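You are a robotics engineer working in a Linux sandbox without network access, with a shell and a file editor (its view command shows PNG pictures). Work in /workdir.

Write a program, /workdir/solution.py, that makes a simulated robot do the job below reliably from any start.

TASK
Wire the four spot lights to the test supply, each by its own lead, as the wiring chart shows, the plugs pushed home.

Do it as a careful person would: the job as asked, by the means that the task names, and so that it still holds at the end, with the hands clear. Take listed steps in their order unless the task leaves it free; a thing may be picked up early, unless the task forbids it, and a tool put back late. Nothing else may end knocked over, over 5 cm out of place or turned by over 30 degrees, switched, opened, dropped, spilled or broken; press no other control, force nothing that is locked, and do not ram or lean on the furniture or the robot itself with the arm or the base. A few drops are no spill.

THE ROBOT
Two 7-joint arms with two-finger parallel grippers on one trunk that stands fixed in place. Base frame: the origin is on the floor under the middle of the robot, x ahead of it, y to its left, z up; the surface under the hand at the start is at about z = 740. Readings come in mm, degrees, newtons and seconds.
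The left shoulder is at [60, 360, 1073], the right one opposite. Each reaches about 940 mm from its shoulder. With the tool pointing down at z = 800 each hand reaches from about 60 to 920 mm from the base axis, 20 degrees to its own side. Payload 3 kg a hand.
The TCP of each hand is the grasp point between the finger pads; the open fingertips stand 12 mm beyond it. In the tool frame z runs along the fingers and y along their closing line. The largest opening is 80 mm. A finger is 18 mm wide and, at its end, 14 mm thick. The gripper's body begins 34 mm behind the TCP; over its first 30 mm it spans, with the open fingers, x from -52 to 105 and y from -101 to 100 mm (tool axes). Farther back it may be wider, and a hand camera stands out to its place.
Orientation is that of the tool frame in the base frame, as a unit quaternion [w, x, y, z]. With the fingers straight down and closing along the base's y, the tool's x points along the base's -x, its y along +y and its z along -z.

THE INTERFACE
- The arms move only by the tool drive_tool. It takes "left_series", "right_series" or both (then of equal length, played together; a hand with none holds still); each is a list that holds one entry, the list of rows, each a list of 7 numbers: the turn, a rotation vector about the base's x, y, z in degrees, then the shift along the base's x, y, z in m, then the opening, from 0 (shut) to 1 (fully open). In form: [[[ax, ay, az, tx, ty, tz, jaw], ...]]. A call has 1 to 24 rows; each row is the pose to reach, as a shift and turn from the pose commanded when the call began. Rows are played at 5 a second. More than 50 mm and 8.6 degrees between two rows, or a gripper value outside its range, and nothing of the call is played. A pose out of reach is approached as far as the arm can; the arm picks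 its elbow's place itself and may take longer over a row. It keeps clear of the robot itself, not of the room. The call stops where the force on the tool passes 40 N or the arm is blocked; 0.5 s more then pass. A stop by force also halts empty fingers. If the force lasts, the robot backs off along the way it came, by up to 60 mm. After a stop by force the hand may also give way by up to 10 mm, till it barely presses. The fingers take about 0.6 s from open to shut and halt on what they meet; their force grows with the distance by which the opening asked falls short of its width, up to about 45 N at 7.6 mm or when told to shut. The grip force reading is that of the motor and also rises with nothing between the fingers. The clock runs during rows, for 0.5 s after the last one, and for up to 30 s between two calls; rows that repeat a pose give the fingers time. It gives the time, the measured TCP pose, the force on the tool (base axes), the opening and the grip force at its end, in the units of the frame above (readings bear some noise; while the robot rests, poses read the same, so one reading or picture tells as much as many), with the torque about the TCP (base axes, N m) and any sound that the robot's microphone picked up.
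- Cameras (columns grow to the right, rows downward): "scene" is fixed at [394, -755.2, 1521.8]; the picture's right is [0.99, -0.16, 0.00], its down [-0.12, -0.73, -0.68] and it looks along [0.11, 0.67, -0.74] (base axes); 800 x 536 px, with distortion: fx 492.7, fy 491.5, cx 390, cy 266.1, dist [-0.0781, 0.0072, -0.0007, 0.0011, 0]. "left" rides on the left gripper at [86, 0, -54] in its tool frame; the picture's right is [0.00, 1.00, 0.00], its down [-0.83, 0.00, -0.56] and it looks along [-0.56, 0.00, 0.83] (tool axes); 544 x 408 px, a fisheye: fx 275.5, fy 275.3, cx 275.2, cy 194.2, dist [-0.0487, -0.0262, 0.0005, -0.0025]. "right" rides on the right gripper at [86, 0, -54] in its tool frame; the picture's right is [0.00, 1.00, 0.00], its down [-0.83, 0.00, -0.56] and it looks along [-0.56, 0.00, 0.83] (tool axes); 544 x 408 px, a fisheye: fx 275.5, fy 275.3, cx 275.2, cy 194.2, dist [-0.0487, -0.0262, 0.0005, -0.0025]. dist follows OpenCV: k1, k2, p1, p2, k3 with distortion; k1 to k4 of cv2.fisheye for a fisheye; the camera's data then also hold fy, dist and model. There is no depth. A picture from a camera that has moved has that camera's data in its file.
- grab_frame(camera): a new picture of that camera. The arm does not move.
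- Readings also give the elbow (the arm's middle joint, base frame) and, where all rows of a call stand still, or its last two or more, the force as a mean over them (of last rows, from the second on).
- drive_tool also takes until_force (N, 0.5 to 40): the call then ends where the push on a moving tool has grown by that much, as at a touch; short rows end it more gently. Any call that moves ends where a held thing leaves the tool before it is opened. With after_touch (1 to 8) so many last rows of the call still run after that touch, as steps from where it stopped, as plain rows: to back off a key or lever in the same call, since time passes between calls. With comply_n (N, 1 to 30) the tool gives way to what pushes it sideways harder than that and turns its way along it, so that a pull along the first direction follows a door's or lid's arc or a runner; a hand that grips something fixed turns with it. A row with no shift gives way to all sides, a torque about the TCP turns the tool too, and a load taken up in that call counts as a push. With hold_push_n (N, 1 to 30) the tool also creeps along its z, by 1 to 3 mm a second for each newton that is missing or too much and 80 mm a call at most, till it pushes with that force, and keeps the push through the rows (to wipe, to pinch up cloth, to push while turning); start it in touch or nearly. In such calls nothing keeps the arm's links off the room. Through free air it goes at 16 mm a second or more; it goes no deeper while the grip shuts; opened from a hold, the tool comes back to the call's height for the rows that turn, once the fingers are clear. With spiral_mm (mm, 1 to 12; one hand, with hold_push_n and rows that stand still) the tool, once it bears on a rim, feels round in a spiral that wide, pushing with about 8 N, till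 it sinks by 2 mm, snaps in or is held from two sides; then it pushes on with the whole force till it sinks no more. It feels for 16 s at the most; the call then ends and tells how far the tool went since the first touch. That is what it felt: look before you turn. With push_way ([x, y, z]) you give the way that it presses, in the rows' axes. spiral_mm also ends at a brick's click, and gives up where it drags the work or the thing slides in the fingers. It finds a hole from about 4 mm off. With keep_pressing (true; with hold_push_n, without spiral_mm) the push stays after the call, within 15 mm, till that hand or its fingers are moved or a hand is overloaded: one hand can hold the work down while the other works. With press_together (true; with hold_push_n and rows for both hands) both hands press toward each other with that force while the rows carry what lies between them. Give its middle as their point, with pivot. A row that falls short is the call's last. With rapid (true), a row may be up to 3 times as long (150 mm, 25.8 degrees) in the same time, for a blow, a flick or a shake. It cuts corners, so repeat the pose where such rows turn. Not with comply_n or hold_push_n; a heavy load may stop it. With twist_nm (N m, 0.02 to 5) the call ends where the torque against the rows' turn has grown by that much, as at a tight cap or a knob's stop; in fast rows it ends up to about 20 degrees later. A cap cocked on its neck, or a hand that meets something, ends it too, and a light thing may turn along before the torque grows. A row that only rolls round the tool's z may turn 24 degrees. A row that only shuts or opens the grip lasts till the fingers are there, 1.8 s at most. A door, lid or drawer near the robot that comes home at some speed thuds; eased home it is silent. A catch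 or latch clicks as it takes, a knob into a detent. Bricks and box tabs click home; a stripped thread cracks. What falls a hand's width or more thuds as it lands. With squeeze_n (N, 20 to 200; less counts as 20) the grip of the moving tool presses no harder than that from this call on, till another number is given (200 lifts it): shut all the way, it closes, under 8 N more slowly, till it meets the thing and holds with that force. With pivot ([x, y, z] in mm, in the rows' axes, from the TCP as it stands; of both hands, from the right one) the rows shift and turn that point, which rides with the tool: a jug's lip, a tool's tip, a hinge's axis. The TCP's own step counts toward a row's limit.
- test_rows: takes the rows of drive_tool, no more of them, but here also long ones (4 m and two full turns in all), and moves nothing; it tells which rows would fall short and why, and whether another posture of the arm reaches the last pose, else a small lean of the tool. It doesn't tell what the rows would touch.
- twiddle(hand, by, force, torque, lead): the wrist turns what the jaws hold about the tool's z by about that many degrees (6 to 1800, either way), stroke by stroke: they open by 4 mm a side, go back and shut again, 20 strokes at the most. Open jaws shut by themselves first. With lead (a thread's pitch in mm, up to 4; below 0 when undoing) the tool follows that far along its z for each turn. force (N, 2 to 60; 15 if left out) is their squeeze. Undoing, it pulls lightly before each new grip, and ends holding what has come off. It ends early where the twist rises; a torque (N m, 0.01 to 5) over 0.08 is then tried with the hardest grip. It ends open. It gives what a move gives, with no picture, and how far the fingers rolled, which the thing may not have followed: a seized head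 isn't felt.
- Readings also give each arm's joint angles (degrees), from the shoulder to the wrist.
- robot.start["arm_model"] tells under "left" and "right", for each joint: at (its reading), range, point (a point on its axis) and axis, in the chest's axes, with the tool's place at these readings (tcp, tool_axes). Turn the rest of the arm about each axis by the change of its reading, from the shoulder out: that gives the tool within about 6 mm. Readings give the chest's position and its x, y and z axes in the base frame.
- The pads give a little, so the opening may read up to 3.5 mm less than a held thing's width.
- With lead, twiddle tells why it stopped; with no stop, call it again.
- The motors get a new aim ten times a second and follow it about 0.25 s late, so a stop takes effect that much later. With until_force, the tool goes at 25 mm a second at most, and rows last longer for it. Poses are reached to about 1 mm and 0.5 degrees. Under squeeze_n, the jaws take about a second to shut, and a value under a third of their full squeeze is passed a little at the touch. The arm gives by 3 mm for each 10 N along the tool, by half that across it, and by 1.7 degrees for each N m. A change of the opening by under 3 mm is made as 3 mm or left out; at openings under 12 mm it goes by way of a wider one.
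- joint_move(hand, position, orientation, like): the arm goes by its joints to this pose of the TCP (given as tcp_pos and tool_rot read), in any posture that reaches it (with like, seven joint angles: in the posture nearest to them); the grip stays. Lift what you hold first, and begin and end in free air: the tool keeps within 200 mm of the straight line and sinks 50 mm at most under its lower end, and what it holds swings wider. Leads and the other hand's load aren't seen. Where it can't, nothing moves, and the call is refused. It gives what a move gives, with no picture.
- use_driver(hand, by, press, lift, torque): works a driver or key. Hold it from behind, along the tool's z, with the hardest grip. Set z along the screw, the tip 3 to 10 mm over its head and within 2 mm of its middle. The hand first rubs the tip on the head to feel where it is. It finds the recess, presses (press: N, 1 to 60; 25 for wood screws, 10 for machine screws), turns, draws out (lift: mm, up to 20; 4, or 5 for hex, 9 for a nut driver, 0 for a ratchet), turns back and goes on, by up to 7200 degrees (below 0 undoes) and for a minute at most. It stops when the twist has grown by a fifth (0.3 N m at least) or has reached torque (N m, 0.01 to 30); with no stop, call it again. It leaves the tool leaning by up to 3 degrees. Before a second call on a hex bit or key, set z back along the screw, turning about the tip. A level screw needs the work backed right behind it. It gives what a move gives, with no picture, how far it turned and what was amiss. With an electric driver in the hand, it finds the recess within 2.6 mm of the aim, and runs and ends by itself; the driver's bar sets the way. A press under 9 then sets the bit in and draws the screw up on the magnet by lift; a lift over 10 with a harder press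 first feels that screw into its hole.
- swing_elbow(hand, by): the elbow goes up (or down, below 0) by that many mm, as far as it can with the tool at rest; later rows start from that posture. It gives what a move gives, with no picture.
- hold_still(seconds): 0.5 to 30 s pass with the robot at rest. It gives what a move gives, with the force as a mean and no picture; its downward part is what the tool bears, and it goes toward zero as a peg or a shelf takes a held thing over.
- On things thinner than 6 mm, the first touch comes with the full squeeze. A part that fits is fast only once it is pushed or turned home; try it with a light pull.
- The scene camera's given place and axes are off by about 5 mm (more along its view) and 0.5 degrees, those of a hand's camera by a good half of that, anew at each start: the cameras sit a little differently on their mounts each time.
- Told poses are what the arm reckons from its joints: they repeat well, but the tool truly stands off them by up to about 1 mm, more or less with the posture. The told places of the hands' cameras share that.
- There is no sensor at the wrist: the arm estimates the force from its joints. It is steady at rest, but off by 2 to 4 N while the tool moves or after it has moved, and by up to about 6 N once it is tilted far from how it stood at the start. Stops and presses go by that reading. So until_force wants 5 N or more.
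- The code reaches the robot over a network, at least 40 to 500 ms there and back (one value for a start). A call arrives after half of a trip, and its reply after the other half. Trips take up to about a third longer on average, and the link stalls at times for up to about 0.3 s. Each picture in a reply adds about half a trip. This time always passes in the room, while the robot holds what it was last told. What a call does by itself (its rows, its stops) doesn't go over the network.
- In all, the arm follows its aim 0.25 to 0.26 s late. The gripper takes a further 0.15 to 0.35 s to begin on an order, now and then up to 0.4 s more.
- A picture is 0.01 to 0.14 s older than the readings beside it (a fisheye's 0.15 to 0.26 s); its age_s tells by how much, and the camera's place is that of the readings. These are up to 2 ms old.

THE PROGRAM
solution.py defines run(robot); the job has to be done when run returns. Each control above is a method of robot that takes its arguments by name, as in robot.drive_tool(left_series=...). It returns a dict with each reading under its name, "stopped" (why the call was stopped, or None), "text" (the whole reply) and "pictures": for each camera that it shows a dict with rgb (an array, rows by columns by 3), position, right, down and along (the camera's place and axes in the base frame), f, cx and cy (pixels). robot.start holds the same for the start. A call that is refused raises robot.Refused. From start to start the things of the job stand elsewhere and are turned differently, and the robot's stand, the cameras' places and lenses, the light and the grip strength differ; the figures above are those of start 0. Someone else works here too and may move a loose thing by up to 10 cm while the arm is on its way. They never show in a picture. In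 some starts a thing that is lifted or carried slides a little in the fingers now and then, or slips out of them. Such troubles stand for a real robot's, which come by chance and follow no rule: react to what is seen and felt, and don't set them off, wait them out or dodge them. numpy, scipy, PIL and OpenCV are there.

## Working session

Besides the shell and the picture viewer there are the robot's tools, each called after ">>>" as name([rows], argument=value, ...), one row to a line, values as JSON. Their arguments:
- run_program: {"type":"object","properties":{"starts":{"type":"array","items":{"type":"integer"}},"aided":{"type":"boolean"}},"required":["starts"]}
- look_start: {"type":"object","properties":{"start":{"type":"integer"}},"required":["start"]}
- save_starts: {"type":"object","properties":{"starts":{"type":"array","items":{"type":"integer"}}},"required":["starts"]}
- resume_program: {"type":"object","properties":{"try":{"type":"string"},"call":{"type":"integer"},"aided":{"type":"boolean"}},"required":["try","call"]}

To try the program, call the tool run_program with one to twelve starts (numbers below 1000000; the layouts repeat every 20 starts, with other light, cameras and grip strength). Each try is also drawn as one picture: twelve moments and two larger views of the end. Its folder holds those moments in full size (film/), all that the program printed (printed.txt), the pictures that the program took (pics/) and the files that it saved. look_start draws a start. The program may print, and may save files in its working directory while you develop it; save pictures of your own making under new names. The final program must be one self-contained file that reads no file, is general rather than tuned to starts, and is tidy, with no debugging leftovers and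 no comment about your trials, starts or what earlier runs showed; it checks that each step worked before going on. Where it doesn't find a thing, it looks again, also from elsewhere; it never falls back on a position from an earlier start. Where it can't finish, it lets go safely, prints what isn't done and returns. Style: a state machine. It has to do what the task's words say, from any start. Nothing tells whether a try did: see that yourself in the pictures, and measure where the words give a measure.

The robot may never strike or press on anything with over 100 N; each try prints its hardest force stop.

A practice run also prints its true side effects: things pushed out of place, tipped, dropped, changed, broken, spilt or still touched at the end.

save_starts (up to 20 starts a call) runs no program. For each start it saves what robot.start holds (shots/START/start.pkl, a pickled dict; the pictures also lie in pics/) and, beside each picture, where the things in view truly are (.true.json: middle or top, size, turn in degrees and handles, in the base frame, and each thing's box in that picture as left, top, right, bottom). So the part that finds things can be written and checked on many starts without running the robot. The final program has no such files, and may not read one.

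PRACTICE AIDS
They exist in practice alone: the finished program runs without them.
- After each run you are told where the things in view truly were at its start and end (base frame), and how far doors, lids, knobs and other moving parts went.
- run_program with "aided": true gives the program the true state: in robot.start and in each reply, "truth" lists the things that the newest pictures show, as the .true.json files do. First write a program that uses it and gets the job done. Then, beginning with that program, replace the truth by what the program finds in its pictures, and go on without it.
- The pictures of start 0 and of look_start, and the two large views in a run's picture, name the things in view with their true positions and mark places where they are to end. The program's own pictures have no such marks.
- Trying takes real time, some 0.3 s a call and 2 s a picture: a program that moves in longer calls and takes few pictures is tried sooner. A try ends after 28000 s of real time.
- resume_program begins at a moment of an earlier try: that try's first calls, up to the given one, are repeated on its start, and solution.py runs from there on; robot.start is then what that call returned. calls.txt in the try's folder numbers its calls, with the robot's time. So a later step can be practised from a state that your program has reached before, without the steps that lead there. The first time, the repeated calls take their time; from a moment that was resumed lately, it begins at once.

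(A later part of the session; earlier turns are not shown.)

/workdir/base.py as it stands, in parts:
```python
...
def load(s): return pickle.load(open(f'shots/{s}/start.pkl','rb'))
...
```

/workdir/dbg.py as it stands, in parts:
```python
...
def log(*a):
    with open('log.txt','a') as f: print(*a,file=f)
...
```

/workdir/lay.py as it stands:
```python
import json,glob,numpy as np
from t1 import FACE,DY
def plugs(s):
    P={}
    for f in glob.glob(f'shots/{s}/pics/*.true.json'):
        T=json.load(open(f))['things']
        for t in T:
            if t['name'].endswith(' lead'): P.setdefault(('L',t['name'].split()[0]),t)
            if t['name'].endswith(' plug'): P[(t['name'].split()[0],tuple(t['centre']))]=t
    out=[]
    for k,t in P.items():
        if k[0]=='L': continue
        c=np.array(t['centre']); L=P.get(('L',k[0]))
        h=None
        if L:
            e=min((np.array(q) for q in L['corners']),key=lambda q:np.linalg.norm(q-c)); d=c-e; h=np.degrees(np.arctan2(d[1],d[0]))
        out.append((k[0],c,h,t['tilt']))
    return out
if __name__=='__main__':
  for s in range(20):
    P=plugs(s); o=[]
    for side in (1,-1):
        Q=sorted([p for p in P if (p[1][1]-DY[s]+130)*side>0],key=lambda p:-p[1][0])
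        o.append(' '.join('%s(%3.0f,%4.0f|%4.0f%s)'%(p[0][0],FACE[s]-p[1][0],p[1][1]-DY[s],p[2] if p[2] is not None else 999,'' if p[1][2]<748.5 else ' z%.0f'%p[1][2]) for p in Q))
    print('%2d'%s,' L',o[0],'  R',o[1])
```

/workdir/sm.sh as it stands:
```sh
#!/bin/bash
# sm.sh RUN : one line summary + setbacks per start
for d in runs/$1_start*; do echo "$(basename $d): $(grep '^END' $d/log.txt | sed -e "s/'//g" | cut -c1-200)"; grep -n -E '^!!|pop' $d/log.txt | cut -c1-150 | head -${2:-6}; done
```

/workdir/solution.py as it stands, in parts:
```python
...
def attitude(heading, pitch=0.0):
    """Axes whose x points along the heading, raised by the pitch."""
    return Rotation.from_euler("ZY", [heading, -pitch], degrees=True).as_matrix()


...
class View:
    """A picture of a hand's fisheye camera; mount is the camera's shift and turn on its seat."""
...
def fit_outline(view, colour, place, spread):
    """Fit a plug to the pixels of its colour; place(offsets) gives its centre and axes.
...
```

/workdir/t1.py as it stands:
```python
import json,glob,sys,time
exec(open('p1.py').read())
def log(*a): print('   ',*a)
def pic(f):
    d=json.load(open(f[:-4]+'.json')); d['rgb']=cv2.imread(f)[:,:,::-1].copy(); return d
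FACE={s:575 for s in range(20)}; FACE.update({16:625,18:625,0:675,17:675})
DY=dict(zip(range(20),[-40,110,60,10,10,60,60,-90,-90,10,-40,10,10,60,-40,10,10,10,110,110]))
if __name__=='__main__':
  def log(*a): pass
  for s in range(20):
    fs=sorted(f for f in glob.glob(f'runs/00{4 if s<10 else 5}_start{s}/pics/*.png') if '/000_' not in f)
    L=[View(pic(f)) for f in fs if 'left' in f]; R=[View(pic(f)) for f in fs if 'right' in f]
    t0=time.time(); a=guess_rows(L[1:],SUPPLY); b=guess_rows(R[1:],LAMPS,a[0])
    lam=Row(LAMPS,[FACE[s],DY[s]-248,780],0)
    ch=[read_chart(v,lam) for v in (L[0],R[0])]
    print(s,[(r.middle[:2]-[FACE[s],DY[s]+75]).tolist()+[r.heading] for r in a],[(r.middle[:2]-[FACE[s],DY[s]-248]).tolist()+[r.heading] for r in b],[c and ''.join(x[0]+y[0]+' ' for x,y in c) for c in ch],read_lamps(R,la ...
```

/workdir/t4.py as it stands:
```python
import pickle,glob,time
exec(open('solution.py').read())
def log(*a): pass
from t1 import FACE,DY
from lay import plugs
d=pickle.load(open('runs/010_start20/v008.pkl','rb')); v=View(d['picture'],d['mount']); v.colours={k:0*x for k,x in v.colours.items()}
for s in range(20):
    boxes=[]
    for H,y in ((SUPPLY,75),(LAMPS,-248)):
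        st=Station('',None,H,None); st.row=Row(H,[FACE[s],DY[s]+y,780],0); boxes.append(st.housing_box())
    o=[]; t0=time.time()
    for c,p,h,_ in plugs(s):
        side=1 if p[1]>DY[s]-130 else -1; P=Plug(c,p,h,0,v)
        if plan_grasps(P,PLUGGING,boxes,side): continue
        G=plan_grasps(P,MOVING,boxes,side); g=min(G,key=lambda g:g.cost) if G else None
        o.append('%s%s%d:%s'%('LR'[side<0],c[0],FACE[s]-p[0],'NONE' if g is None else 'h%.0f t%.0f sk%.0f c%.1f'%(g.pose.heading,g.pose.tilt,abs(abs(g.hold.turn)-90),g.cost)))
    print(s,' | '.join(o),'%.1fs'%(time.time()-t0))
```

>>> run_program(starts=[40,44,47,51], aided=true)

```text
start 40: the program ran to its end; ended at 391 s after 211 calls; force stops 0; side effects: none; picture: runs/011_start40/film.png
truly, at the start (base frame, mm): red lead middle [446.0, -77.0, 743.0]; red plug middle [423.0, 163.0, 747.0], turned 31.0 degrees; red plug middle [438.0, -318.0, 747.0], turned -88.0 degrees; blue lead middle [586.0, -87.0, 743.0]; blue plug middle [596.0, 142.0, 747.0], turned 15.0 degrees; blue plug middle [577.0, -315.0, 747.0], turned 17.0 degrees; yellow lead middle [426.0, -217.0, 743.0]; yellow plug middle [443.0, 23.0, 747.0], turned 4.0 degrees; yellow plug middle [409.0, -457.0, 747.0], turned 6.0 degrees; green lead middle [515.0, -118.0, 743.0]; green plug middle [490.0, 110.0, 747.0], turned 23.0 degrees; green plug middle [541.0, -345.0, 747.0], turned 21.0 degrees; green stick lamp middle [644.0, 311.0, 803.0], turned -170.0 degrees; red stick lamp middle [580.0, 311.0, 803.0], turned -130.0 degrees; green stick lamp middle [516.0, 311.0, 803.0], turned 30.0 degrees; red stick lamp middle [644.0, 375.0, 803.0], turned -10.0 degrees
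truly, at the end (base frame, mm): red lead middle [611.0, -106.0, 778.0]; red plug middle [660.0, 109.0, 780.0], turned 91.0 degrees; red plug middle [661.0, -329.0, 780.0], turned -144.0 degrees; blue lead middle [554.0, -56.0, 757.0]; blue plug middle [661.0, 60.0, 780.0], turned 79.0 degrees; blue plug middle [661.0, -165.0, 780.0], turned 133.0 degrees; yellow lead middle [602.0, -196.0, 773.0]; yellow plug middle [661.0, 10.0, 780.0], turned 86.0 degrees; yellow plug middle [661.0, -411.0, 780.0], turned 83.0 degrees; green lead middle [551.0, -147.0, 756.0]; green plug middle [661.0, -40.0, 779.0], turned 7.0 degrees; green plug middle [661.0, -247.0, 780.0], turned -143.0 degrees; green stick lamp middle [516.0, 439.0, 803.0], turned -50.0 degrees; red stick lamp middle [516.0, 375.0, 803.0], turned 150.0 degrees; green stick lamp middle [516.0, 311.0, 803.0], turned 30.0 degrees; green stick lamp middle [580.0, 439.0, 803.0], turned 110.0 degrees
All four lamps are wired as the chart shows.

start 44: the program ran to its end; ended at 551 s after 344 calls; force stops 0; side effects: none; picture: runs/011_start44/film.png
truly, at the start (base frame, mm): red lead middle [444.0, -206.0, 743.0]; red plug middle [417.0, 34.0, 747.0], turned 16.0 degrees; red plug middle [471.0, -445.0, 747.0], turned 16.0 degrees; blue lead middle [535.0, -85.0, 744.0]; blue plug middle [540.0, 140.0, 747.0], turned 0.0 degrees; blue plug middle [530.0, -309.0, 747.0], turned -87.0 degrees; yellow lead middle [389.0, -71.0, 743.0]; yellow plug middle [386.0, 170.0, 747.0], turned 8.0 degrees; yellow plug middle [391.0, -312.0, 747.0], turned 10.0 degrees; green lead middle [523.0, -217.0, 744.0]; green plug middle [528.0, 5.0, 747.0], turned -87.0 degrees; green plug middle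 [526.0, -442.0, 747.0], turned 8.0 degrees; green stick lamp middle [544.0, 361.0, 803.0], turned -170.0 degrees; red stick lamp middle [480.0, 361.0, 803.0], turned -130.0 degrees; wiring chart middle [805.0, -52.0, 908.0], turned -97.0 degrees; red stick lamp middle [544.0, 425.0, 803.0], turned -10.0 degrees
truly, at the end (base frame, mm): red lead middle [430.0, -180.0, 743.0]; red plug middle [328.0, 22.0, 748.0], turned -41.0 degrees; red plug middle [467.0, -416.0, 747.0], turned 14.0 degrees; blue lead middle [442.0, -47.0, 751.0]; blue plug middle [561.0, 110.0, 780.0], turned 157.0 degrees; blue plug middle [417.0, -270.0, 747.0], turned 165.0 degrees; yellow lead middle [506.0, -148.0, 764.0]; yellow plug middle [561.0, 59.0, 780.0], turned 53.0 degrees; yellow plug middle [561.0, -361.0, 780.0], turned -161.0 degrees; green lead middle [423.0, -189.0, 745.0]; green plug middle [369.0, 20.0, 747.0], turned 33.0 degrees; green plug middle [429.0, -416.0, 747.0], turned 7.0 degrees; green stick lamp middle [416.0, 361.0, 803.0], turned 30.0 degrees; red stick lamp middle [480.0, 425.0, 803.0], turned -90.0 degrees; red stick lamp middle [480.0, 361.0, 803.0], turned -130.0 degrees; red stick lamp middle [544.0, 425.0, 803.0], turned -10.0 degrees
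pick: the fingers did not get down to the red plug
pick: the red plug is not properly between the fingers
pick: the fingers did not get down to the red plug
pick: the fingers did not get down to the red plug
pick: the fingers did not get down to the red plug
pick: the fingers did not get down to the red plug
pick: the green plug is not where it was
pick: the green plug is not where it was
pick: the green plug is not where it was
pick: the fingers did not get down to the red plug
release: the right hand did not get through
choose: the right hand did not get through
choose: the right hand did not get through
choose: the right hand did not get through
choose: the right hand did not get through
choose: the right hand did not get through
choose: the right hand did not get through
choose: the right hand did not get through
choose: the right hand did not get through
choose: the right hand did not get through
choose: the right hand did not get through
choose: the right hand did not get through
choose: the right hand did not get through
choose: the right hand did not get through
choose: the right hand did not get through
choose: the right hand did not get through
choose: the right hand did not get through
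choose: the right hand did not get through
choose: the right hand did not get through
choose: the right hand did not get through
the right hand did not get through
Not plugged in: the red lead at the supply, the green lead at the supply, the red lead at the lamp, the green lead at the lamp, the blue lead at the lamp

start 47: the program ran to its end; ended at 157 s after 107 calls; force stops 0; side effects: none; picture: runs/011_start47/film.png
truly, at the start (base frame, mm): red lead middle [370.0, -268.0, 744.0]; red plug middle [363.0, -30.0, 747.0], turned -83.0 degrees; red plug middle [370.0, -506.0, 747.0], turned -24.0 degrees; blue lead middle [451.0, -168.0, 743.0]; blue plug middle [393.0, 54.0, 747.0], turned 32.0 degrees; blue plug middle [510.0, -389.0, 747.0], turned 34.0 degrees; yellow lead middle [291.0, -155.0, 743.0]; yellow plug middle [274.0, 85.0, 747.0], turned 12.0 degrees; yellow plug middle [309.0, -395.0, 747.0], turned 13.0 degrees; green lead middle [385.0, -139.0, 743.0]; green plug middle [355.0, 87.0, 747.0], turned -57.0 degrees; green plug middle [413.0, -366.0, 747.0], turned 57.0 degrees; red stick lamp middle [480.0, 261.0, 803.0], turned -130.0 degrees; green stick lamp middle [544.0, 261.0, 803.0], turned -170.0 degrees; green stick lamp middle [416.0, 261.0, 803.0], turned 30.0 degrees; red stick lamp middle [480.0, 325.0, 803.0], turned -90.0 degrees
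truly, at the end (base frame, mm): red lead middle [370.0, -268.0, 744.0]; red plug middle [363.0, -30.0, 747.0], turned -83.0 degrees; red plug middle [370.0, -506.0, 747.0], turned -24.0 degrees; blue lead middle [475.0, -76.0, 743.0]; blue plug middle [378.0, 93.0, 747.0], turned 79.0 degrees; blue plug middle [420.0, -274.0, 747.0], turned -40.0 degrees; yellow lead middle [291.0, -155.0, 743.0]; yellow plug middle [274.0, 85.0, 747.0], turned 12.0 degrees; yellow plug middle [309.0, -395.0, 747.0], turned 13.0 degrees; green lead middle [385.0, -139.0, 743.0]; green plug middle [355.0, 87.0, 747.0], turned -95.0 degrees; green plug middle [413.0, -366.0, 747.0], turned 57.0 degrees; green stick lamp middle [416.0, 389.0, 803.0], turned -50.0 degrees; green stick lamp middle [480.0, 389.0, 803.0], turned 110.0 degrees; red stick lamp middle [416.0, 325.0, 803.0], turned 150.0 degrees; red stick lamp middle [480.0, 325.0, 803.0], turned -90.0 degrees
clear: the right hand did not get through
clear: the right hand did not get through
clear: the right hand did not get through
clear: the right hand did not get through
clear: the right hand did not get through
clear: the right hand did not get through
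clear: the right hand did not get through
clear: the right hand did not get through
clear: the right hand did not get through
clear: the right hand did not get through
clear: the right hand did not get through
clear: the right hand did not get through
clear: the right hand did not get through
clear: the right hand did not get through
clear: the right hand did not get through
clear: the right hand did not get through
clear: the right hand did not get through
clear: the right hand did not get through
clear: the right hand did not get through
clear: the right hand did not get through
clear: the right hand did not get through
clear: the right hand did not get through
clear: the right hand did not get through
clear: the right hand did not get through
clear: the right hand did not get through
clear: the right hand did not get through
clear: the right hand did not get through
clear: the right hand did not get through
clear: the right hand did not get through
clear: the right hand did not get through
the right hand did not get through
Not plugged in: the red lead at the supply, the yellow lead at the supply, the green lead at the supply, the blue lead at the supply, the red lead at the lamp, the yellow lead at the lamp, the green lead at the lamp, the blue lead at the lamp

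start 51: the program ran to its end; ended at 437 s after 215 calls; force stops 0; side effects: none; picture: runs/011_start51/film.png
truly, at the start (base frame, mm): red lead middle [390.0, -157.0, 743.0]; red plug middle [360.0, 82.0, 747.0], turned -82.0 degrees; red plug middle [418.0, -396.0, 747.0], turned 19.0 degrees; blue lead middle [520.0, -117.0, 744.0]; blue plug middle [545.0, 110.0, 747.0], turned 12.0 degrees; blue plug middle [499.0, -344.0, 747.0], turned 178.0 degrees; yellow lead middle [339.0, -81.0, 743.0]; yellow plug middle [378.0, 157.0, 747.0], turned 17.0 degrees; yellow plug middle [300.0, -319.0, 747.0], turned -99.0 degrees; green lead middle [513.0, -60.0, 744.0]; green plug middle [456.0, 160.0, 747.0], turned 5.0 degrees; green plug middle [562.0, -282.0, 747.0], turned 20.0 degrees; green stick lamp middle [544.0, 361.0, 803.0], turned -170.0 degrees; red stick lamp middle [480.0, 361.0, 803.0], turned -130.0 degrees; wiring chart middle [796.0, -152.0, 908.0], turned -93.0 degrees; red stick lamp middle [544.0, 425.0, 803.0], turned -10.0 degrees
truly, at the end (base frame, mm): red lead middle [513.0, -56.0, 774.0]; red plug middle [560.0, 159.0, 780.0], turned -71.0 degrees; red plug middle [561.0, -278.0, 780.0], turned 145.0 degrees; blue lead middle [473.0, -33.0, 756.0]; blue plug middle [561.0, 110.0, 780.0], turned 133.0 degrees; blue plug middle [561.0, -115.0, 780.0], turned 131.0 degrees; yellow lead middle [500.0, -146.0, 772.0]; yellow plug middle [561.0, 60.0, 780.0], turned 87.0 degrees; yellow plug middle [561.0, -361.0, 780.0], turned 49.0 degrees; green lead middle [494.0, -44.0, 758.0]; green plug middle [561.0, 10.0, 780.0], turned 100.0 degrees; green plug middle [561.0, -197.0, 780.0], turned -37.0 degrees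; yellow stick lamp middle [544.0, 489.0, 803.0], turned 70.0 degrees; guard nut middle [355.0, -605.0, 746.0], turned -90.0 degrees; fan motor middle [340.0, -700.0, 797.0], turned -82.0 degrees; bowl guard middle [520.0, -620.0, 759.0], turned -90.0 degrees
All four lamps are wired as the chart shows.
```

```bash
cd /workdir && cat > sh.sh <<'E'
#!/bin/bash
# sh.sh DIR from to : compact log
sed -n "$2,$3p" runs/$1/log.txt | sed -e "s/'//g" -e 's/, /,/g' -e 's/\.0\b//g' -e 's/until_force: /uf/' -e 's/np.float64//g' -e 's/  */ /g' | cut -c1-${4:-200}
E
chmod +x sh.sh; n=$(grep -n '^!!' runs/011_start47/log.txt | head -1 | cut -d: -f1); ./sh.sh 011_start47 $((n-42)) $((n+8)); grep -n -E '^!!' runs/011_start44/log.txt | head -12
```

```text
 .r t40 [506.2,-282.7,869.8] h-179.8 t-14.9 F [2,2,0] g 80 j [-27,6,31,154,-32,7,35] 
 shot 10 right
 .r t42 [505.9,-394.1,870] h-179.8 t-14.9 F [1,2,1] g 80 j [-50,6,42,156,-16,5,7] 
 shot 11 right
 .r t47 [441.2,-339.2,879.8] h-90.2 t14.8 F [2,3,0] g 80 j [-56,-11,65,158,-10,29,-72] 
 shot 12 right
 .r t51 [441,-394.7,834.8] h0.2 t30.4 F [1,3,-1] g 80 j [-85,22,65,152,-148,11,-60] 
 shot 13 right
 .r t53 [440.7,-283.2,835.3] h-0.3 t29.5 F [1,1,0] g 80 j [-69,19,69,155,-129,20,-59] 
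 shot 14 right
calibrate 19 [4 5 5 5] [ 1.21 0.88 2.46 0.2 -0.07 0.14 576.02 -337.29 781.13 0.11] 0.6
 .r t57 [441.1,-339.4,930.4] h-90.1 t10 F [0,2,-1] g 80 j [-28,-17,36,158,0,37,-83] 
 .r t59 [441.1,-339.8,930.1] h-90 t10.1 F [0,3,0] g 80 j [-4,-14,10,158,-13,38,-74] unwind 
== NEXT_ROUND lamp None
== READ_CHART lamp None
 .r t62 [481.2,-196.6,1020.3] h-180 t-40 F [1,1,1] g 80 j [-21,-28,54,164,28,0,9] 
 shot 15 right
finishes [[152,121,67],[177,179,188],[131,135,148],[37,38,41]]
finishes [[109,108,110],[30,30,30],[79,64,27],[72,73,75]]
chart [(red,gold),(blue,white),(yellow,silver),(green,black)] [white,black,gold,silver]
== NEXT_ROUND lamp None
== CLEAR lamp None
 .r t67 [406.2,-430.5,930.6] h-89.8 t19.9 F [0,1,1] g 25.2 j [-14,-20,8,164,-29,37,-73] 
 shot 16 right
found [(red,[205,-168],-91,0.15,T[-1.3,-0.1,0]),(blue,[64,-50],-75,0.15,T[-1.8,-1.3,0]),(yellow,[266,-56],-89,0.16,T[-0.9,-1.1,0]),(green,[161,-27],-86,0.18,T[-1.6,-1.4,0])]
plan blue cost 2.8 -90 -22 [0,0,17]
== PICK lamp blue
 .r t72 [489.7,-394,804.1] h-165.8 t-22.1 F [1,1,1] g 38.4 j [5,18,-1,142,116,4,-126] 
 shot 17 right
hover [([513.1,-387.3,747],-75,0.11,[1.3,0.5,0],T[-3.1,-1.7,0])]
plan blue cost 2.8 -90 -22 [0,0,17]
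 .r t75 [499.1,-391.2,783.3] h-165.1 t-22.1 F [-1,1,1] g 38.4 j [7,22,-3,139,120,6,-130] 
 .r t77 [506.6,-387.7,762.5] h-165.3 t-21.8 F [0,3,1] g 38.4 j [10,27,-5,136,125,7,-134] {uf8} TOUCH 
 .r t78 [506.1,-388.8,763] h-165.3 t-21.8 F [-1,3,4] g 26.8 j [9,27,-5,136,125,7,-133] 
== SET_DOWN lamp blue
spot [150,72,751]
 .r t81 [423.5,-266.5,797.1] h-185.3 t-5.6 F [0,2,1] g 26.8 j [-17,30,44,138,120,-27,-97] 
 .r t84 [424.1,-266.1,768.2] h-184.7 t-5.5 F [0,1,1] g 26.8 j [-10,32,38,138,113,-23,-89] {uf8} 
 .r t85 [423.1,-265.5,768.2] h-184.7 t-5.5 F [0,1,1] g 37.6 j [-10,32,37,139,113,-23,-89] 
 .r t87 [419.7,-265.6,885.2] h-184.7 t-5.7 F [1,0,1] g 37.6 j [-22,16,45,134,153,-33,-131] 
== CLEAR lamp None
 .r t89 [417.7,-277.4,887.6] h-178.2 t-3.8 F [0,2,1] g 24.8 j [-16,15,33,132,164,-33,-152] 
!! SETBACK in CLEAR the right hand did not get through
== RECOVER lamp None
== CLEAR lamp None
 .r t91 [418.1,-283.4,891.1] h-174.8 t-4.3 F [-1,3,0] g 24.8 j [-18,14,35,133,164,-33,-156] 
!! SETBACK in CLEAR the right hand did not get through
== RECOVER lamp None
== CLEAR lamp None
 .r t94 [417.5,-289.8,894.8] h-171.4 t-4.8 F [1,1,-1] g 24.8 j [-21,13,37,133,165,-32,-161] 
!! SETBACK in CLEAR the right hand did not get through
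205:!! SETBACK in PICK the fingers did not get down to the red plug
243:!! SETBACK in PICK the red plug is not properly between the fingers
259:!! SETBACK in PICK the fingers did not get down to the red plug
274:!! SETBACK in PICK the fingers did not get down to the red plug
289:!! SETBACK in PICK the fingers did not get down to the red plug
304:!! SETBACK in PICK the fingers did not get down to the red plug
443:!! SETBACK in PICK the green plug is not where it was
458:!! SETBACK in PICK the green plug is not where it was
473:!! SETBACK in PICK the green plug is not where it was
491:!! SETBACK in PICK the fingers did not get down to the red plug
522:!! SETBACK in RELEASE the right hand did not get through
526:!! SETBACK in CHOOSE the right hand did not get through
```

```bash
cd /workdir && ./sh.sh 011_start44 495 527; echo; ./sh.sh 011_start44 190 206 260;  ./sh.sh 011_start44 232 244 260; ./sh.sh 011_start44 432 444 260
```

```text
== NEXT_ROUND supply None
 .l t481 [399.9,420.2,999.6] h89.8 t9.7 F [0,1,0] g 24.6 j [8,-32,-15,161,-22,52,-81] 
== CHOOSE lamp None
 .r t484 [404,-330.3,929.5] h-90.2 t19.9 F [0,-1,0] g 24.6 j [-4,-19,16,162,-22,42,-62] 
 shot 76 right
found [(red,[107,-178],-85,0.15,T[-0.2,0.2,0]),(blue,[157,-31],-104,0.2,T[-0.7,-1,0]),(yellow,[184,-71],-89,0.17,T[-0.3,-0.9,0]),(green,[145,-178],-95,0.16,T[-0.2,0.2,0])]
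plan yellow cost 0.1 0 20 [1,0,11]
== PICK lamp yellow
 .r t487 [389.4,-289.6,798.7] h-88.5 t20.1 F [0,-1,0] g 24.6 j [-7,9,20,158,-54,28,-27] 
 shot 77 right
hover [([390,-309.4,747],-88,0.15,[-0.2,-0.3,0],T[-0,-0.6,0])]
plan yellow cost 0.4 0 20 [1,0,11]
 .r t488 [389.5,-297.2,777.9] h-87.7 t19.8 F [-2,0,1] g 24.6 j [-7,13,17,157,-62,27,-23] 
 .r t490 [389.8,-305.1,757.1] h-87.5 t20 F [2,-1,0] g 24.6 j [-6,18,14,155,-70,26,-17] {uf8} 
 .r t492 [389.8,-305.2,756.8] h-87.5 t20 F [2,-1,0] g 13.2 j [-6,18,14,155,-70,26,-17] 
== CARRY lamp yellow
 .r t500 [496.4,-361.5,811.7] h-0.2 t20 F [-2,-1,1] g 13 j [-11,20,-1,138,-126,-5,-65] {uf14} 
 shot 78 right
held yellow [0.1,-0.1,4.9] misfit 0.22 T[0.4,0.5,-0.9] tilt91
 .r t503 [540.1,-360.9,789.8] h-0 t20 F [0,-2,2] g 13 j [-8,27,-4,131,-115,-6,-75] {uf14} 
== INSERT lamp yellow
 .r t507 [555.7,-361.1,790.5] h0.1 t19.6 F [0,0,0] g 13 j [4,30,-16,128,-108,-12,-78] {uf22} TOUCH [heard: snap]
short 0.5
== RELEASE lamp yellow
 .r t508 [556.3,-360.8,790.4] h0 t20.1 F [1,-1,1] g 25.1 j [1,29,-12,128,-109,-10,-78] 
 .r t510 [546.4,-360.7,884.3] h0.1 t20.5 F [-2,0,0] g 25.1 j [38,25,-51,126,-124,-26,-55] 
 .r t512 [533,-332.6,885.2] h-52 t20.7 F [0,1,-1] g 25.1 j [54,35,-52,115,-164,-33,50] 
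!! SETBACK in RELEASE the right hand did not get through
== RECOVER lamp None
== CHOOSE lamp None
 .r t514 [521.7,-332.7,890.6] h-55 t20.8 F [-2,-1,0] g 25.1 j [57,33,-55,117,-164,-32,52] 
!! SETBACK in CHOOSE the right hand did not get through
== RECOVER lamp None

 .l t216 [525.8,8.9,885.6] h89.9 t20.1 F [-1,-1,0] g 25.1 j [24,28,19,108,-27,62,-32] 
 shot 33 left
seated yellow proud -1.1 misfit 0.11 T[-1.2,0.7,-0.5] tilt91
== CHOOSE supply None
 .l t218 [405.2,129.2,929.9] h89.6 t20 F [1,1,0] g 25.1 j [18,-3,21,144,-18,53,-39] 
 shot 34 left
found [(red,[159,-53],94,0.19,T[0.6,2.7,0]),(green,[173,-79],113,0.17,T[1,3,1] tilt86)]
plan red cost 3.8 0 20 [-4,0,10]
== PICK supply red
 .l t221 [417.1,15.6,800.6] h94.7 t20 F [-2,0,0] g 25.1 j [27,28,20,124,-29,49,-16] 
 shot 35 left
hover [([417.9,32.7,747],96,0.14,[1.5,1.4,0],T[-0.9,1.3,0])]
plan red cost 3.5 0 20 [-4,0,10]
 .l t222 [418.8,24.7,779] h96 t19.7 F [-2,1,0] g 25.1 j [27,30,18,125,-31,47,-15] 
 .l t224 [419.2,28.7,768.6] h96.1 t20.1 F [-1,0,0] g 25.1 j [27,32,18,125,-32,46,-14] {uf8} TOUCH 
!! SETBACK in PICK the fingers did not get down to the red plug
== RECOVER supply red
 shot 39 left
found [(red,[199,-93],114,0.31,T[-12.6,26.1,15] tilt94),(red,[215,-71],122,0.13,T[3.5,4.2,15] tilt94),(green,[199,-81],115,0.17,T[0.2,1.8,0])]
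plan red cost 6.8 -90 41 [0,0,17]
== PICK supply red
 .l t255 [325,-7.5,792.7] h32.3 t41 F [-3,-2,-1] g 37.5 j [45,25,20,135,-69,54,-25] 
 shot 40 left
hover [([364.1,19.4,747],121,0.11,[4.6,5.6,0],T[-1.1,-1.4,15] tilt94)]
plan red cost 8.6 -105 41 [0,0,17]
 .l t258 [339,12.5,776.8] h16.4 t41 F [-3,-1,0] g 37.5 j [43,24,16,140,-88,46,-25] 
 .l t259 [353.8,16.4,759] h16.1 t41 F [-4,-2,1] g 37.5 j [43,27,14,139,-92,45,-23] {uf8} 
 .l t260 [353.7,16.4,759] h16.1 t41 F [-4,-2,1] g 0 j [43,27,14,139,-92,45,-23] 
!! SETBACK in PICK the red plug is not properly between the fingers
== RECOVER supply red
 .l t430 [405.1,130.1,929.6] h89.8 t19.9 F [-1,0,0] g 24.6 j [31,-3,8,143,-19,54,-38] 
 shot 64 left
found [(green,[204,-73],-84,0.29,T[-1.7,7.3,0])]
 .l t432 [404.8,14.8,930] h90 t20.1 F [0,0,-1] g 24.6 j [36,10,13,127,-17,60,-30] 
 shot 65 left
found [(green,[204,-73],-84,0.29,T[-1.7,7.3,0]),(red,[247,-63],137,0.14,T[0.5,0.2,1] tilt85)]
plan green cost 3.9 -90 20 [0,0,17]
== PICK supply green
 .l t437 [392.8,13.8,804.6] h185.8 t19.9 F [0,0,0] g 37.8 j [36,23,7,130,18,41,33] 
 shot 66 left
hover [([370.5,19.9,747],106,0.13,[-0.2,8.2,0],T[-1.5,-0.9,0])]
!! SETBACK in PICK the green plug is not where it was
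== RECOVER supply green
```

```bash
cd /workdir && cat > pk.py <<'E'
import sys,pickle,cv2,numpy as np
# pk.py DIR scale cols n...  -> v/a.png
d,sc,cols=sys.argv[1],float(sys.argv[2]),int(sys.argv[3]); ims=[]
for n in sys.argv[4:]:
    dd=d
    if ':' in n: dd,n=n.split(':')
    im=pickle.load(open(f'runs/{dd}/v{int(n):03d}.pkl','rb'))['picture']['rgb'][:,:,::-1]
    im=np.clip(im.astype(float)*130/np.median(im),0,255).astype(np.uint8)
    im=cv2.resize(im,None,fx=sc,fy=sc,interpolation=cv2.INTER_CUBIC if sc>1 else cv2.INTER_AREA); cv2.putText(im,dd[4:]+' '+n,(4,16),0,0.5,(0,255,255),1); ims.append(im)
H,W=ims[0].shape[:2]; M=np.zeros((H*((len(ims)+cols-1)//cols),W*cols,3),np.uint8)
for k,i in enumerate(ims): M[k//cols*H:k//cols*H+H,k%cols*W:k%cols*W+W]=i
cv2.imwrite('v/a.png',M)
E
grep -E '^(plan|spot|found|== PICK|  shot)' runs/011_start44/log.txt | sed -n '16,62p' | sed -e "s/'//g" -e 's/, /,/g' -e 's/\.0\b//g' -e 's/,T\[[^]]*\]//g' | tr '\n' ' ' | sed 's/found/\nfound/g' | cut -c1-250; python3 pk.py 011_start44 0.8 3 22 24 26 30 34 35
```

```text
  shot 16 right 
found [(red,[103,-207],-84,0.15),(blue,[43,-70],-85,0.15),(yellow,[183,-72],-92,0.17),(green,[48,-204],-89,0.16)] plan green cost 2.7 90 20 [0,0,17] == PICK lamp green   shot 17 right plan green cost 2.7 90 20 [0,0,17] spot [150,-204,751]   shot 18 r
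found [(red,[103,-207],-84,0.15),(blue,[57,-78],-84,0.15 tilt88),(yellow,[183,-73],-92,0.16),(green,[149,-203],-106,0.15)] plan blue cost 2.8 -90 -22 [0,0,17] == PICK lamp blue   shot 19 right plan blue cost 2.8 -90 -22 [0,0,17] spot [150,-29,751]   
found [(red,[103,-207],-84,0.15),(blue,[158,-34],-110,0.17 tilt89),(yellow,[184,-72],-92,0.17),(green,[149,-203],-107,0.15)]   shot 21 left 
found [(red,[158,-54],94,0.21),(blue,[34,55],85,0.15),(yellow,[189,85],90,0.14),(green,[46,-85],88,0.22)] plan blue cost 2.7 -90 20 [0,0,17] == PICK supply blue   shot 22 left plan blue cost 2.7 -90 20 [0,0,17] spot [150,56,751]   shot 23 left 
found [(red,[158,-53],95,0.2),(blue,[151,58],108,0.15),(yellow,[189,85],89,0.14)]   shot 24 left 
found [(red,[158,-53],95,0.2),(blue,[151,58],108,0.15),(yellow,[189,85],89,0.14),(green,[108,-75],108,0.14 tilt89)] plan green cost 3.7 -90 20 [0,0,17] == PICK supply green   shot 25 left plan green cost 3.2 -90 20 [0,0,17] spot [168,-120,751]   shot
found [(red,[158,-54],94,0.2),(blue,[152,48],88,0.15),(yellow,[189,85],89,0.14),(green,[173,-114],117,0.18 tilt84)] plan blue cost 0 0 20 [1,0,11] == PICK supply blue   shot 27 left plan blue cost 0 0 20 [1,0,11]   shot 28 left   shot 29 left   shot 
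found [(red,[158,-53],94,0.2),(yellow,[189,85],90,0.14),(green,[173,-79],111,0.16 tilt84)] plan yellow cost 0 0 20 [1,0,11] == PICK supply yellow   shot 31 left plan yellow cost 0 0 20 [1,0,11]   shot 32 left 
```

View /workdir/v/a.png

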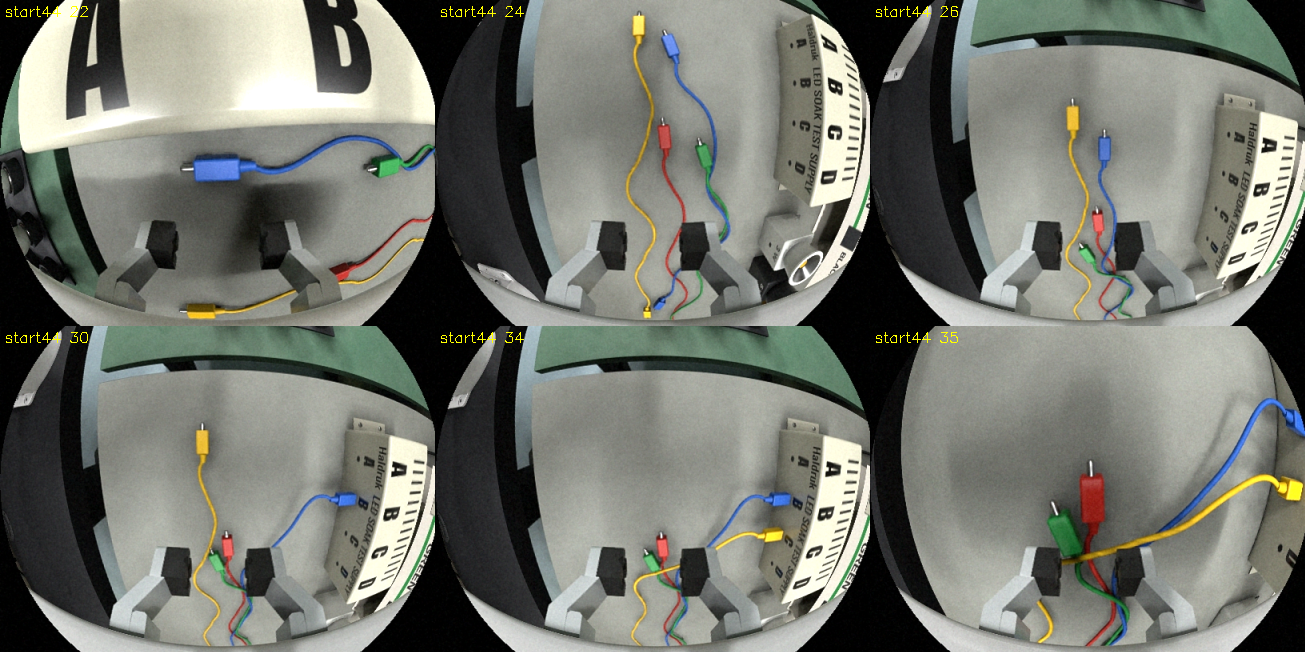

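```bash
cd /workdir
cat > t5.py <<'E'
# offline: hover fits with free height, in-hand fits, against truth
import pickle,glob,re,sys
exec(open('solution.py').read())
def log(*a): pass
def V(f):
    d=pickle.load(open(f,'rb')); return View(d['picture'],d['mount']),d
def items(run,key):
    for dn in sorted(glob.glob(f'runs/{run}_start*')):
        L=open(dn+'/log.txt').read().split('\n'); col=None
        for i,l in enumerate(L):
            if l.startswith('== '): col=l.split()[-1]
            if l.startswith(key):
                n=[int(x.split()[1]) for x in L[max(0,i-3):i] if x.startswith('  shot')]
                if n: yield dn,n[-1],col,l
if __name__=='__main__':
  for dn,n,col,l in items(sys.argv[1],'hover'):
    v,d=V(f'{dn}/v{n:03d}.pkl'); m=re.match(r'hover \[\(\[(.*?)\], (-?\d+)',l)
    if not m: continue
    c=np.array(eval(m.group(1))); h=float(m.group(2))
    T=min((t for t in d['truth'] if t['name']==col+' plug'),key=lambda t:np.linalg.norm(t['centre']-c)); t=np.array(T['centre'])
    o,mis=fit_outline(v,col,lambda o:(c+o[:3],attitude(h+o[3],o[4])),[8,8,6,20,3])
    print(dn[-2:],n,col[0],'ztrue',t[2]-747,'tilt',T['tilt']-90,'flat err',(t-c)[:2].round(1),'free dz %.1f pitch %.1f'%(o[2],o[4]),'err',(t-c-o[:3]).round(1),'%.2f'%mis)
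E
python3 t5.py 011 | cut -c1-120 | awk 'NR%2==0' | head -30; grep -h -E '^(held|seated|short)' runs/011_start{40,51}/log.txt | tr '\n' ';' | sed -e 's/misfit//g' -e 's/, /,/g' | cut -c1-2500
```

```text
40 20 b ztrue 0.0 tilt 0 flat err [ 1.8 -0.3] free dz 2.2 pitch -1.1 err [ 1.1 -0.2 -2.2] 0.12
40 26 g ztrue 0.0 tilt 0 flat err [0.  1.5] free dz -2.9 pitch -0.2 err [-0.2  2.4  2.9] 0.13
40 34 y ztrue 0.0 tilt 0 flat err [ 0.7 -0.3] free dz -0.6 pitch -0.9 err [ 0.7 -0.2  0.6] 0.14
40 44 b ztrue 0.0 tilt 0 flat err [ 0.8 -1.2] free dz -2.9 pitch -1.0 err [ 0.8 -2.   2.9] 0.13
40 54 r ztrue 0.0 tilt 0 flat err [-0.4 -0.7] free dz -2.7 pitch -0.8 err [-0.5 -1.4  2.7] 0.14
44 19 b ztrue 1.0 tilt -2 flat err [-2.2  1. ] free dz 2.2 pitch -2.3 err [ 1.5  1.  -1.2] 0.12
44 25 g ztrue 0.0 tilt -1 flat err [1.1 0.4] free dz 2.2 pitch -1.2 err [ 0.4  0.3 -2.2] 0.13
44 31 y ztrue 0.0 tilt 0 flat err [-0.7  1.2] free dz -0.5 pitch -0.7 err [-0.7  1.4  0.5] 0.14
44 37 r ztrue 0.0 tilt 0 flat err [-0.4 -0.1] free dz 1.3 pitch -0.3 err [-0.   0.1 -1.3] 0.12
44 42 r ztrue 0.0 tilt 0 flat err [0.1 1.4] free dz -0.6 pitch -0.9 err [0.1 1.6 0.6] 0.13
44 46 r ztrue 0.0 tilt 0 flat err [-0.2  0.3] free dz -1.4 pitch -1.0 err [-0.2  0.7  1.4] 0.13
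44 50 r ztrue 0.0 tilt 0 flat err [-0.6 -0.1] free dz 1.3 pitch -0.4 err [-0.2  0.1 -1.3] 0.12
44 55 g ztrue 1.0 tilt 0 flat err [-1.4 -0.4] free dz 1.5 pitch -0.5 err [-0.9 -0.4 -0.5] 0.16
44 61 g ztrue 0.0 tilt 0 flat err [1.4 0.8] free dz 0.9 pitch -0.6 err [ 1.1  0.8 -0.9] 0.13
44 66 g ztrue 0.0 tilt 0 flat err [-1.5 -0.9] free dz 0.2 pitch -0.8 err [-1.4 -0.8 -0.2] 0.13
44 72 g ztrue 0.0 tilt 0 flat err [3.3 0.7] free dz 1.2 pitch -0.3 err [ 1.1  0.6 -1.2] 0.11
44 77 y ztrue 0.0 tilt 0 flat err [ 0.  -0.6] free dz -1.3 pitch -1.0 err [-0.  -0.9  1.3] 0.14
51 17 b ztrue 0.0 tilt 0 flat err [-2.  -0.1] free dz 1.6 pitch -1.2 err [ 0.6 -0.4 -1.6] 0.12
51 22 b ztrue 0.0 tilt 0 flat err [ 3.1 -1.6] free dz 4.7 pitch -1.4 err [ 1.7 -1.2 -4.7] 0.20
51 28 b ztrue 0.0 tilt -1 flat err [ 0.8 -0.2] free dz -1.7 pitch -1.2 err [0.5 0.1 1.7] 0.13
51 36 r ztrue 0.0 tilt 0 flat err [ 0.5 -0.9] free dz -1.6 pitch -0.7 err [ 0.4 -0.4  1.6] 0.13
51 44 b ztrue 0.0 tilt 0 flat err [ 0.4 -0.7] free dz -1.8 pitch -0.5 err [ 0.2 -1.2  1.8] 0.13
51 52 y ztrue 0.0 tilt 0 flat err [ 0.  -1.5] free dz -0.8 pitch -1.1 err [-0.  -1.6  0.8] 0.14
held blue [-1.9,-0.1,5.6]  0.21 T[0.2,0.1,-0.2];short 0.5;seated blue proud -0.5  0.12 T[-0.8,0.5,-0.6];held green [-1.1,-0.3,5.8]  0.29 T[1.6,-0.2,0.1] tilt91;short 0.9;seated green proud -0.8  0.12 T[-0.1,0.5,-1.6] tilt92;held red [-1.0,-0.2,5.9]  0.20 T[1.1,0.6,0.5] tilt92;short 1.5;seated red proud -0.8  0.12 T[-1.5,0.5,-0.6] tilt91;held yellow [-1.2,0.2,3.3]  0.18 T[0.5,-0.1,0.6];short 0.5;seated yellow proud -1.2  0.11 T[-0.9,0.5,-0.6];held green [-0.4,-0.4,6.1]  0.30 T[1.3,0.1,0.2] tilt91;short 1.5;seated green proud -0.6  0.11 T[-1.3,-0.1,0.4];held blue [0.4,-0.3,5.2]  0.25 T[1.1,-0.8,0.7] tilt91;short 2.1;seated blue proud 0.8  0.12 T[-0.2,-0.2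,0.4];held yellow [1.0,-0.3,5.2]  0.20 T[1.8,-0.6,-0.2];short 2.3;seated yellow proud -0.8  0.10 T[-1.2,-0.1,0.4];held red [0.0,-0.3,5.2]  0.23 T[1.0,0.1,0.1];short 1.7;seated red proud -1.0  0.11 T[-1.6,-0.1,0.4];seated blue proud 0.7  0.11 T[-0.3,-0.2,0.4];seated green proud -0.2  0.11 T[-1.0,-0.2,0.4];seated red proud -0.7  0.11 T[-1.3,-0.1,0.4];seated yellow proud -0.6  0.11 T[-1.0,-0.1,0.4];seated red proud 0.2  0.17 T[-1.5,-0.5,-0.6];seated blue proud -0.9  0.12 T[-1.1,0.5,-0.6];seated yellow proud -2.0  0.11 T[-1.7,0.5,-0.6];seated green proud -0.9  0.12 T[-0.1,0.5,-1.6] tilt92;held green [-0.6,-0.4,5.4]  0.38 T[1.4,-0.1,0.1];short -0.0;seated green proud -1.4  0.11 T[0.3,-0.7,-0.2];held blue [-1.1,-0.1,4.6]  0.23 T[1.2,-0.8,0.6] tilt89;short 0.0;seated blue proud -1.0  0.12 T[0.7,-0.7,-0.2] tilt89;held yellow [-1.0,-0.2,3.3]  0.23 T[1.8,-1.1,0.8];short -0.2;seated yellow proud -1.4  0.10 T[0.3,-0.7,-0.2];held red [-1.2,-0.1,4.0]  0.19 T[1.0,-0.2,0.3];short -0.2;seated red proud -1.3  0.10 T[0.3,-0.7,-0.2];held red [-0.1,-0.0,3.9]  0.21 T[1.4,-0.3,0.5];short 1.0;seated red proud -1.3  0.11 T[-1.3,0.8,-0.8];held blue [0.1,0.2,2.8]  0.30 T[1.5,0.8,0.5] tilt91;short 1.0;seated blue proud -0.5  0.12 T[-0.3,-0.2,-0.8] tilt91;held green [-0.4,-0.1,5.4]  0.31 T[0.2,0.6,-0.2] tilt89;short 0.5;seated green proud -1.3  0.12 T[-1.2,-0.2,-0.8];held yellow [0.3,0.0,5.8]  0.20 T[1.8,-0.4,-0.2] tilt91;short 1.2;seated yellow proud -1.2  0.11 T[-1.2,-0.2,-0.8];seated blue proud -0.3  0.12 T[-0.2,-0.2,-0.8] tilt91;seated green proud -1.1  0.12 T[-1.0,-0.2,-0.8];seated red proud -1.3  0.11 T[-1.3,0.8,-0.8];seated yellow proud -1.1  0.11 T[-1.1,-0.2,-0.8];seated red proud -0.9  0.15 T[-0.3,-1.7,-0.2];seated blue proud -1.1  0.12 T[0.6,-0.7,-0.2];seated yellow proud -1.1  0.11 T[0.6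,-0.7,-0.2];seated green proud -1.4  0.
```

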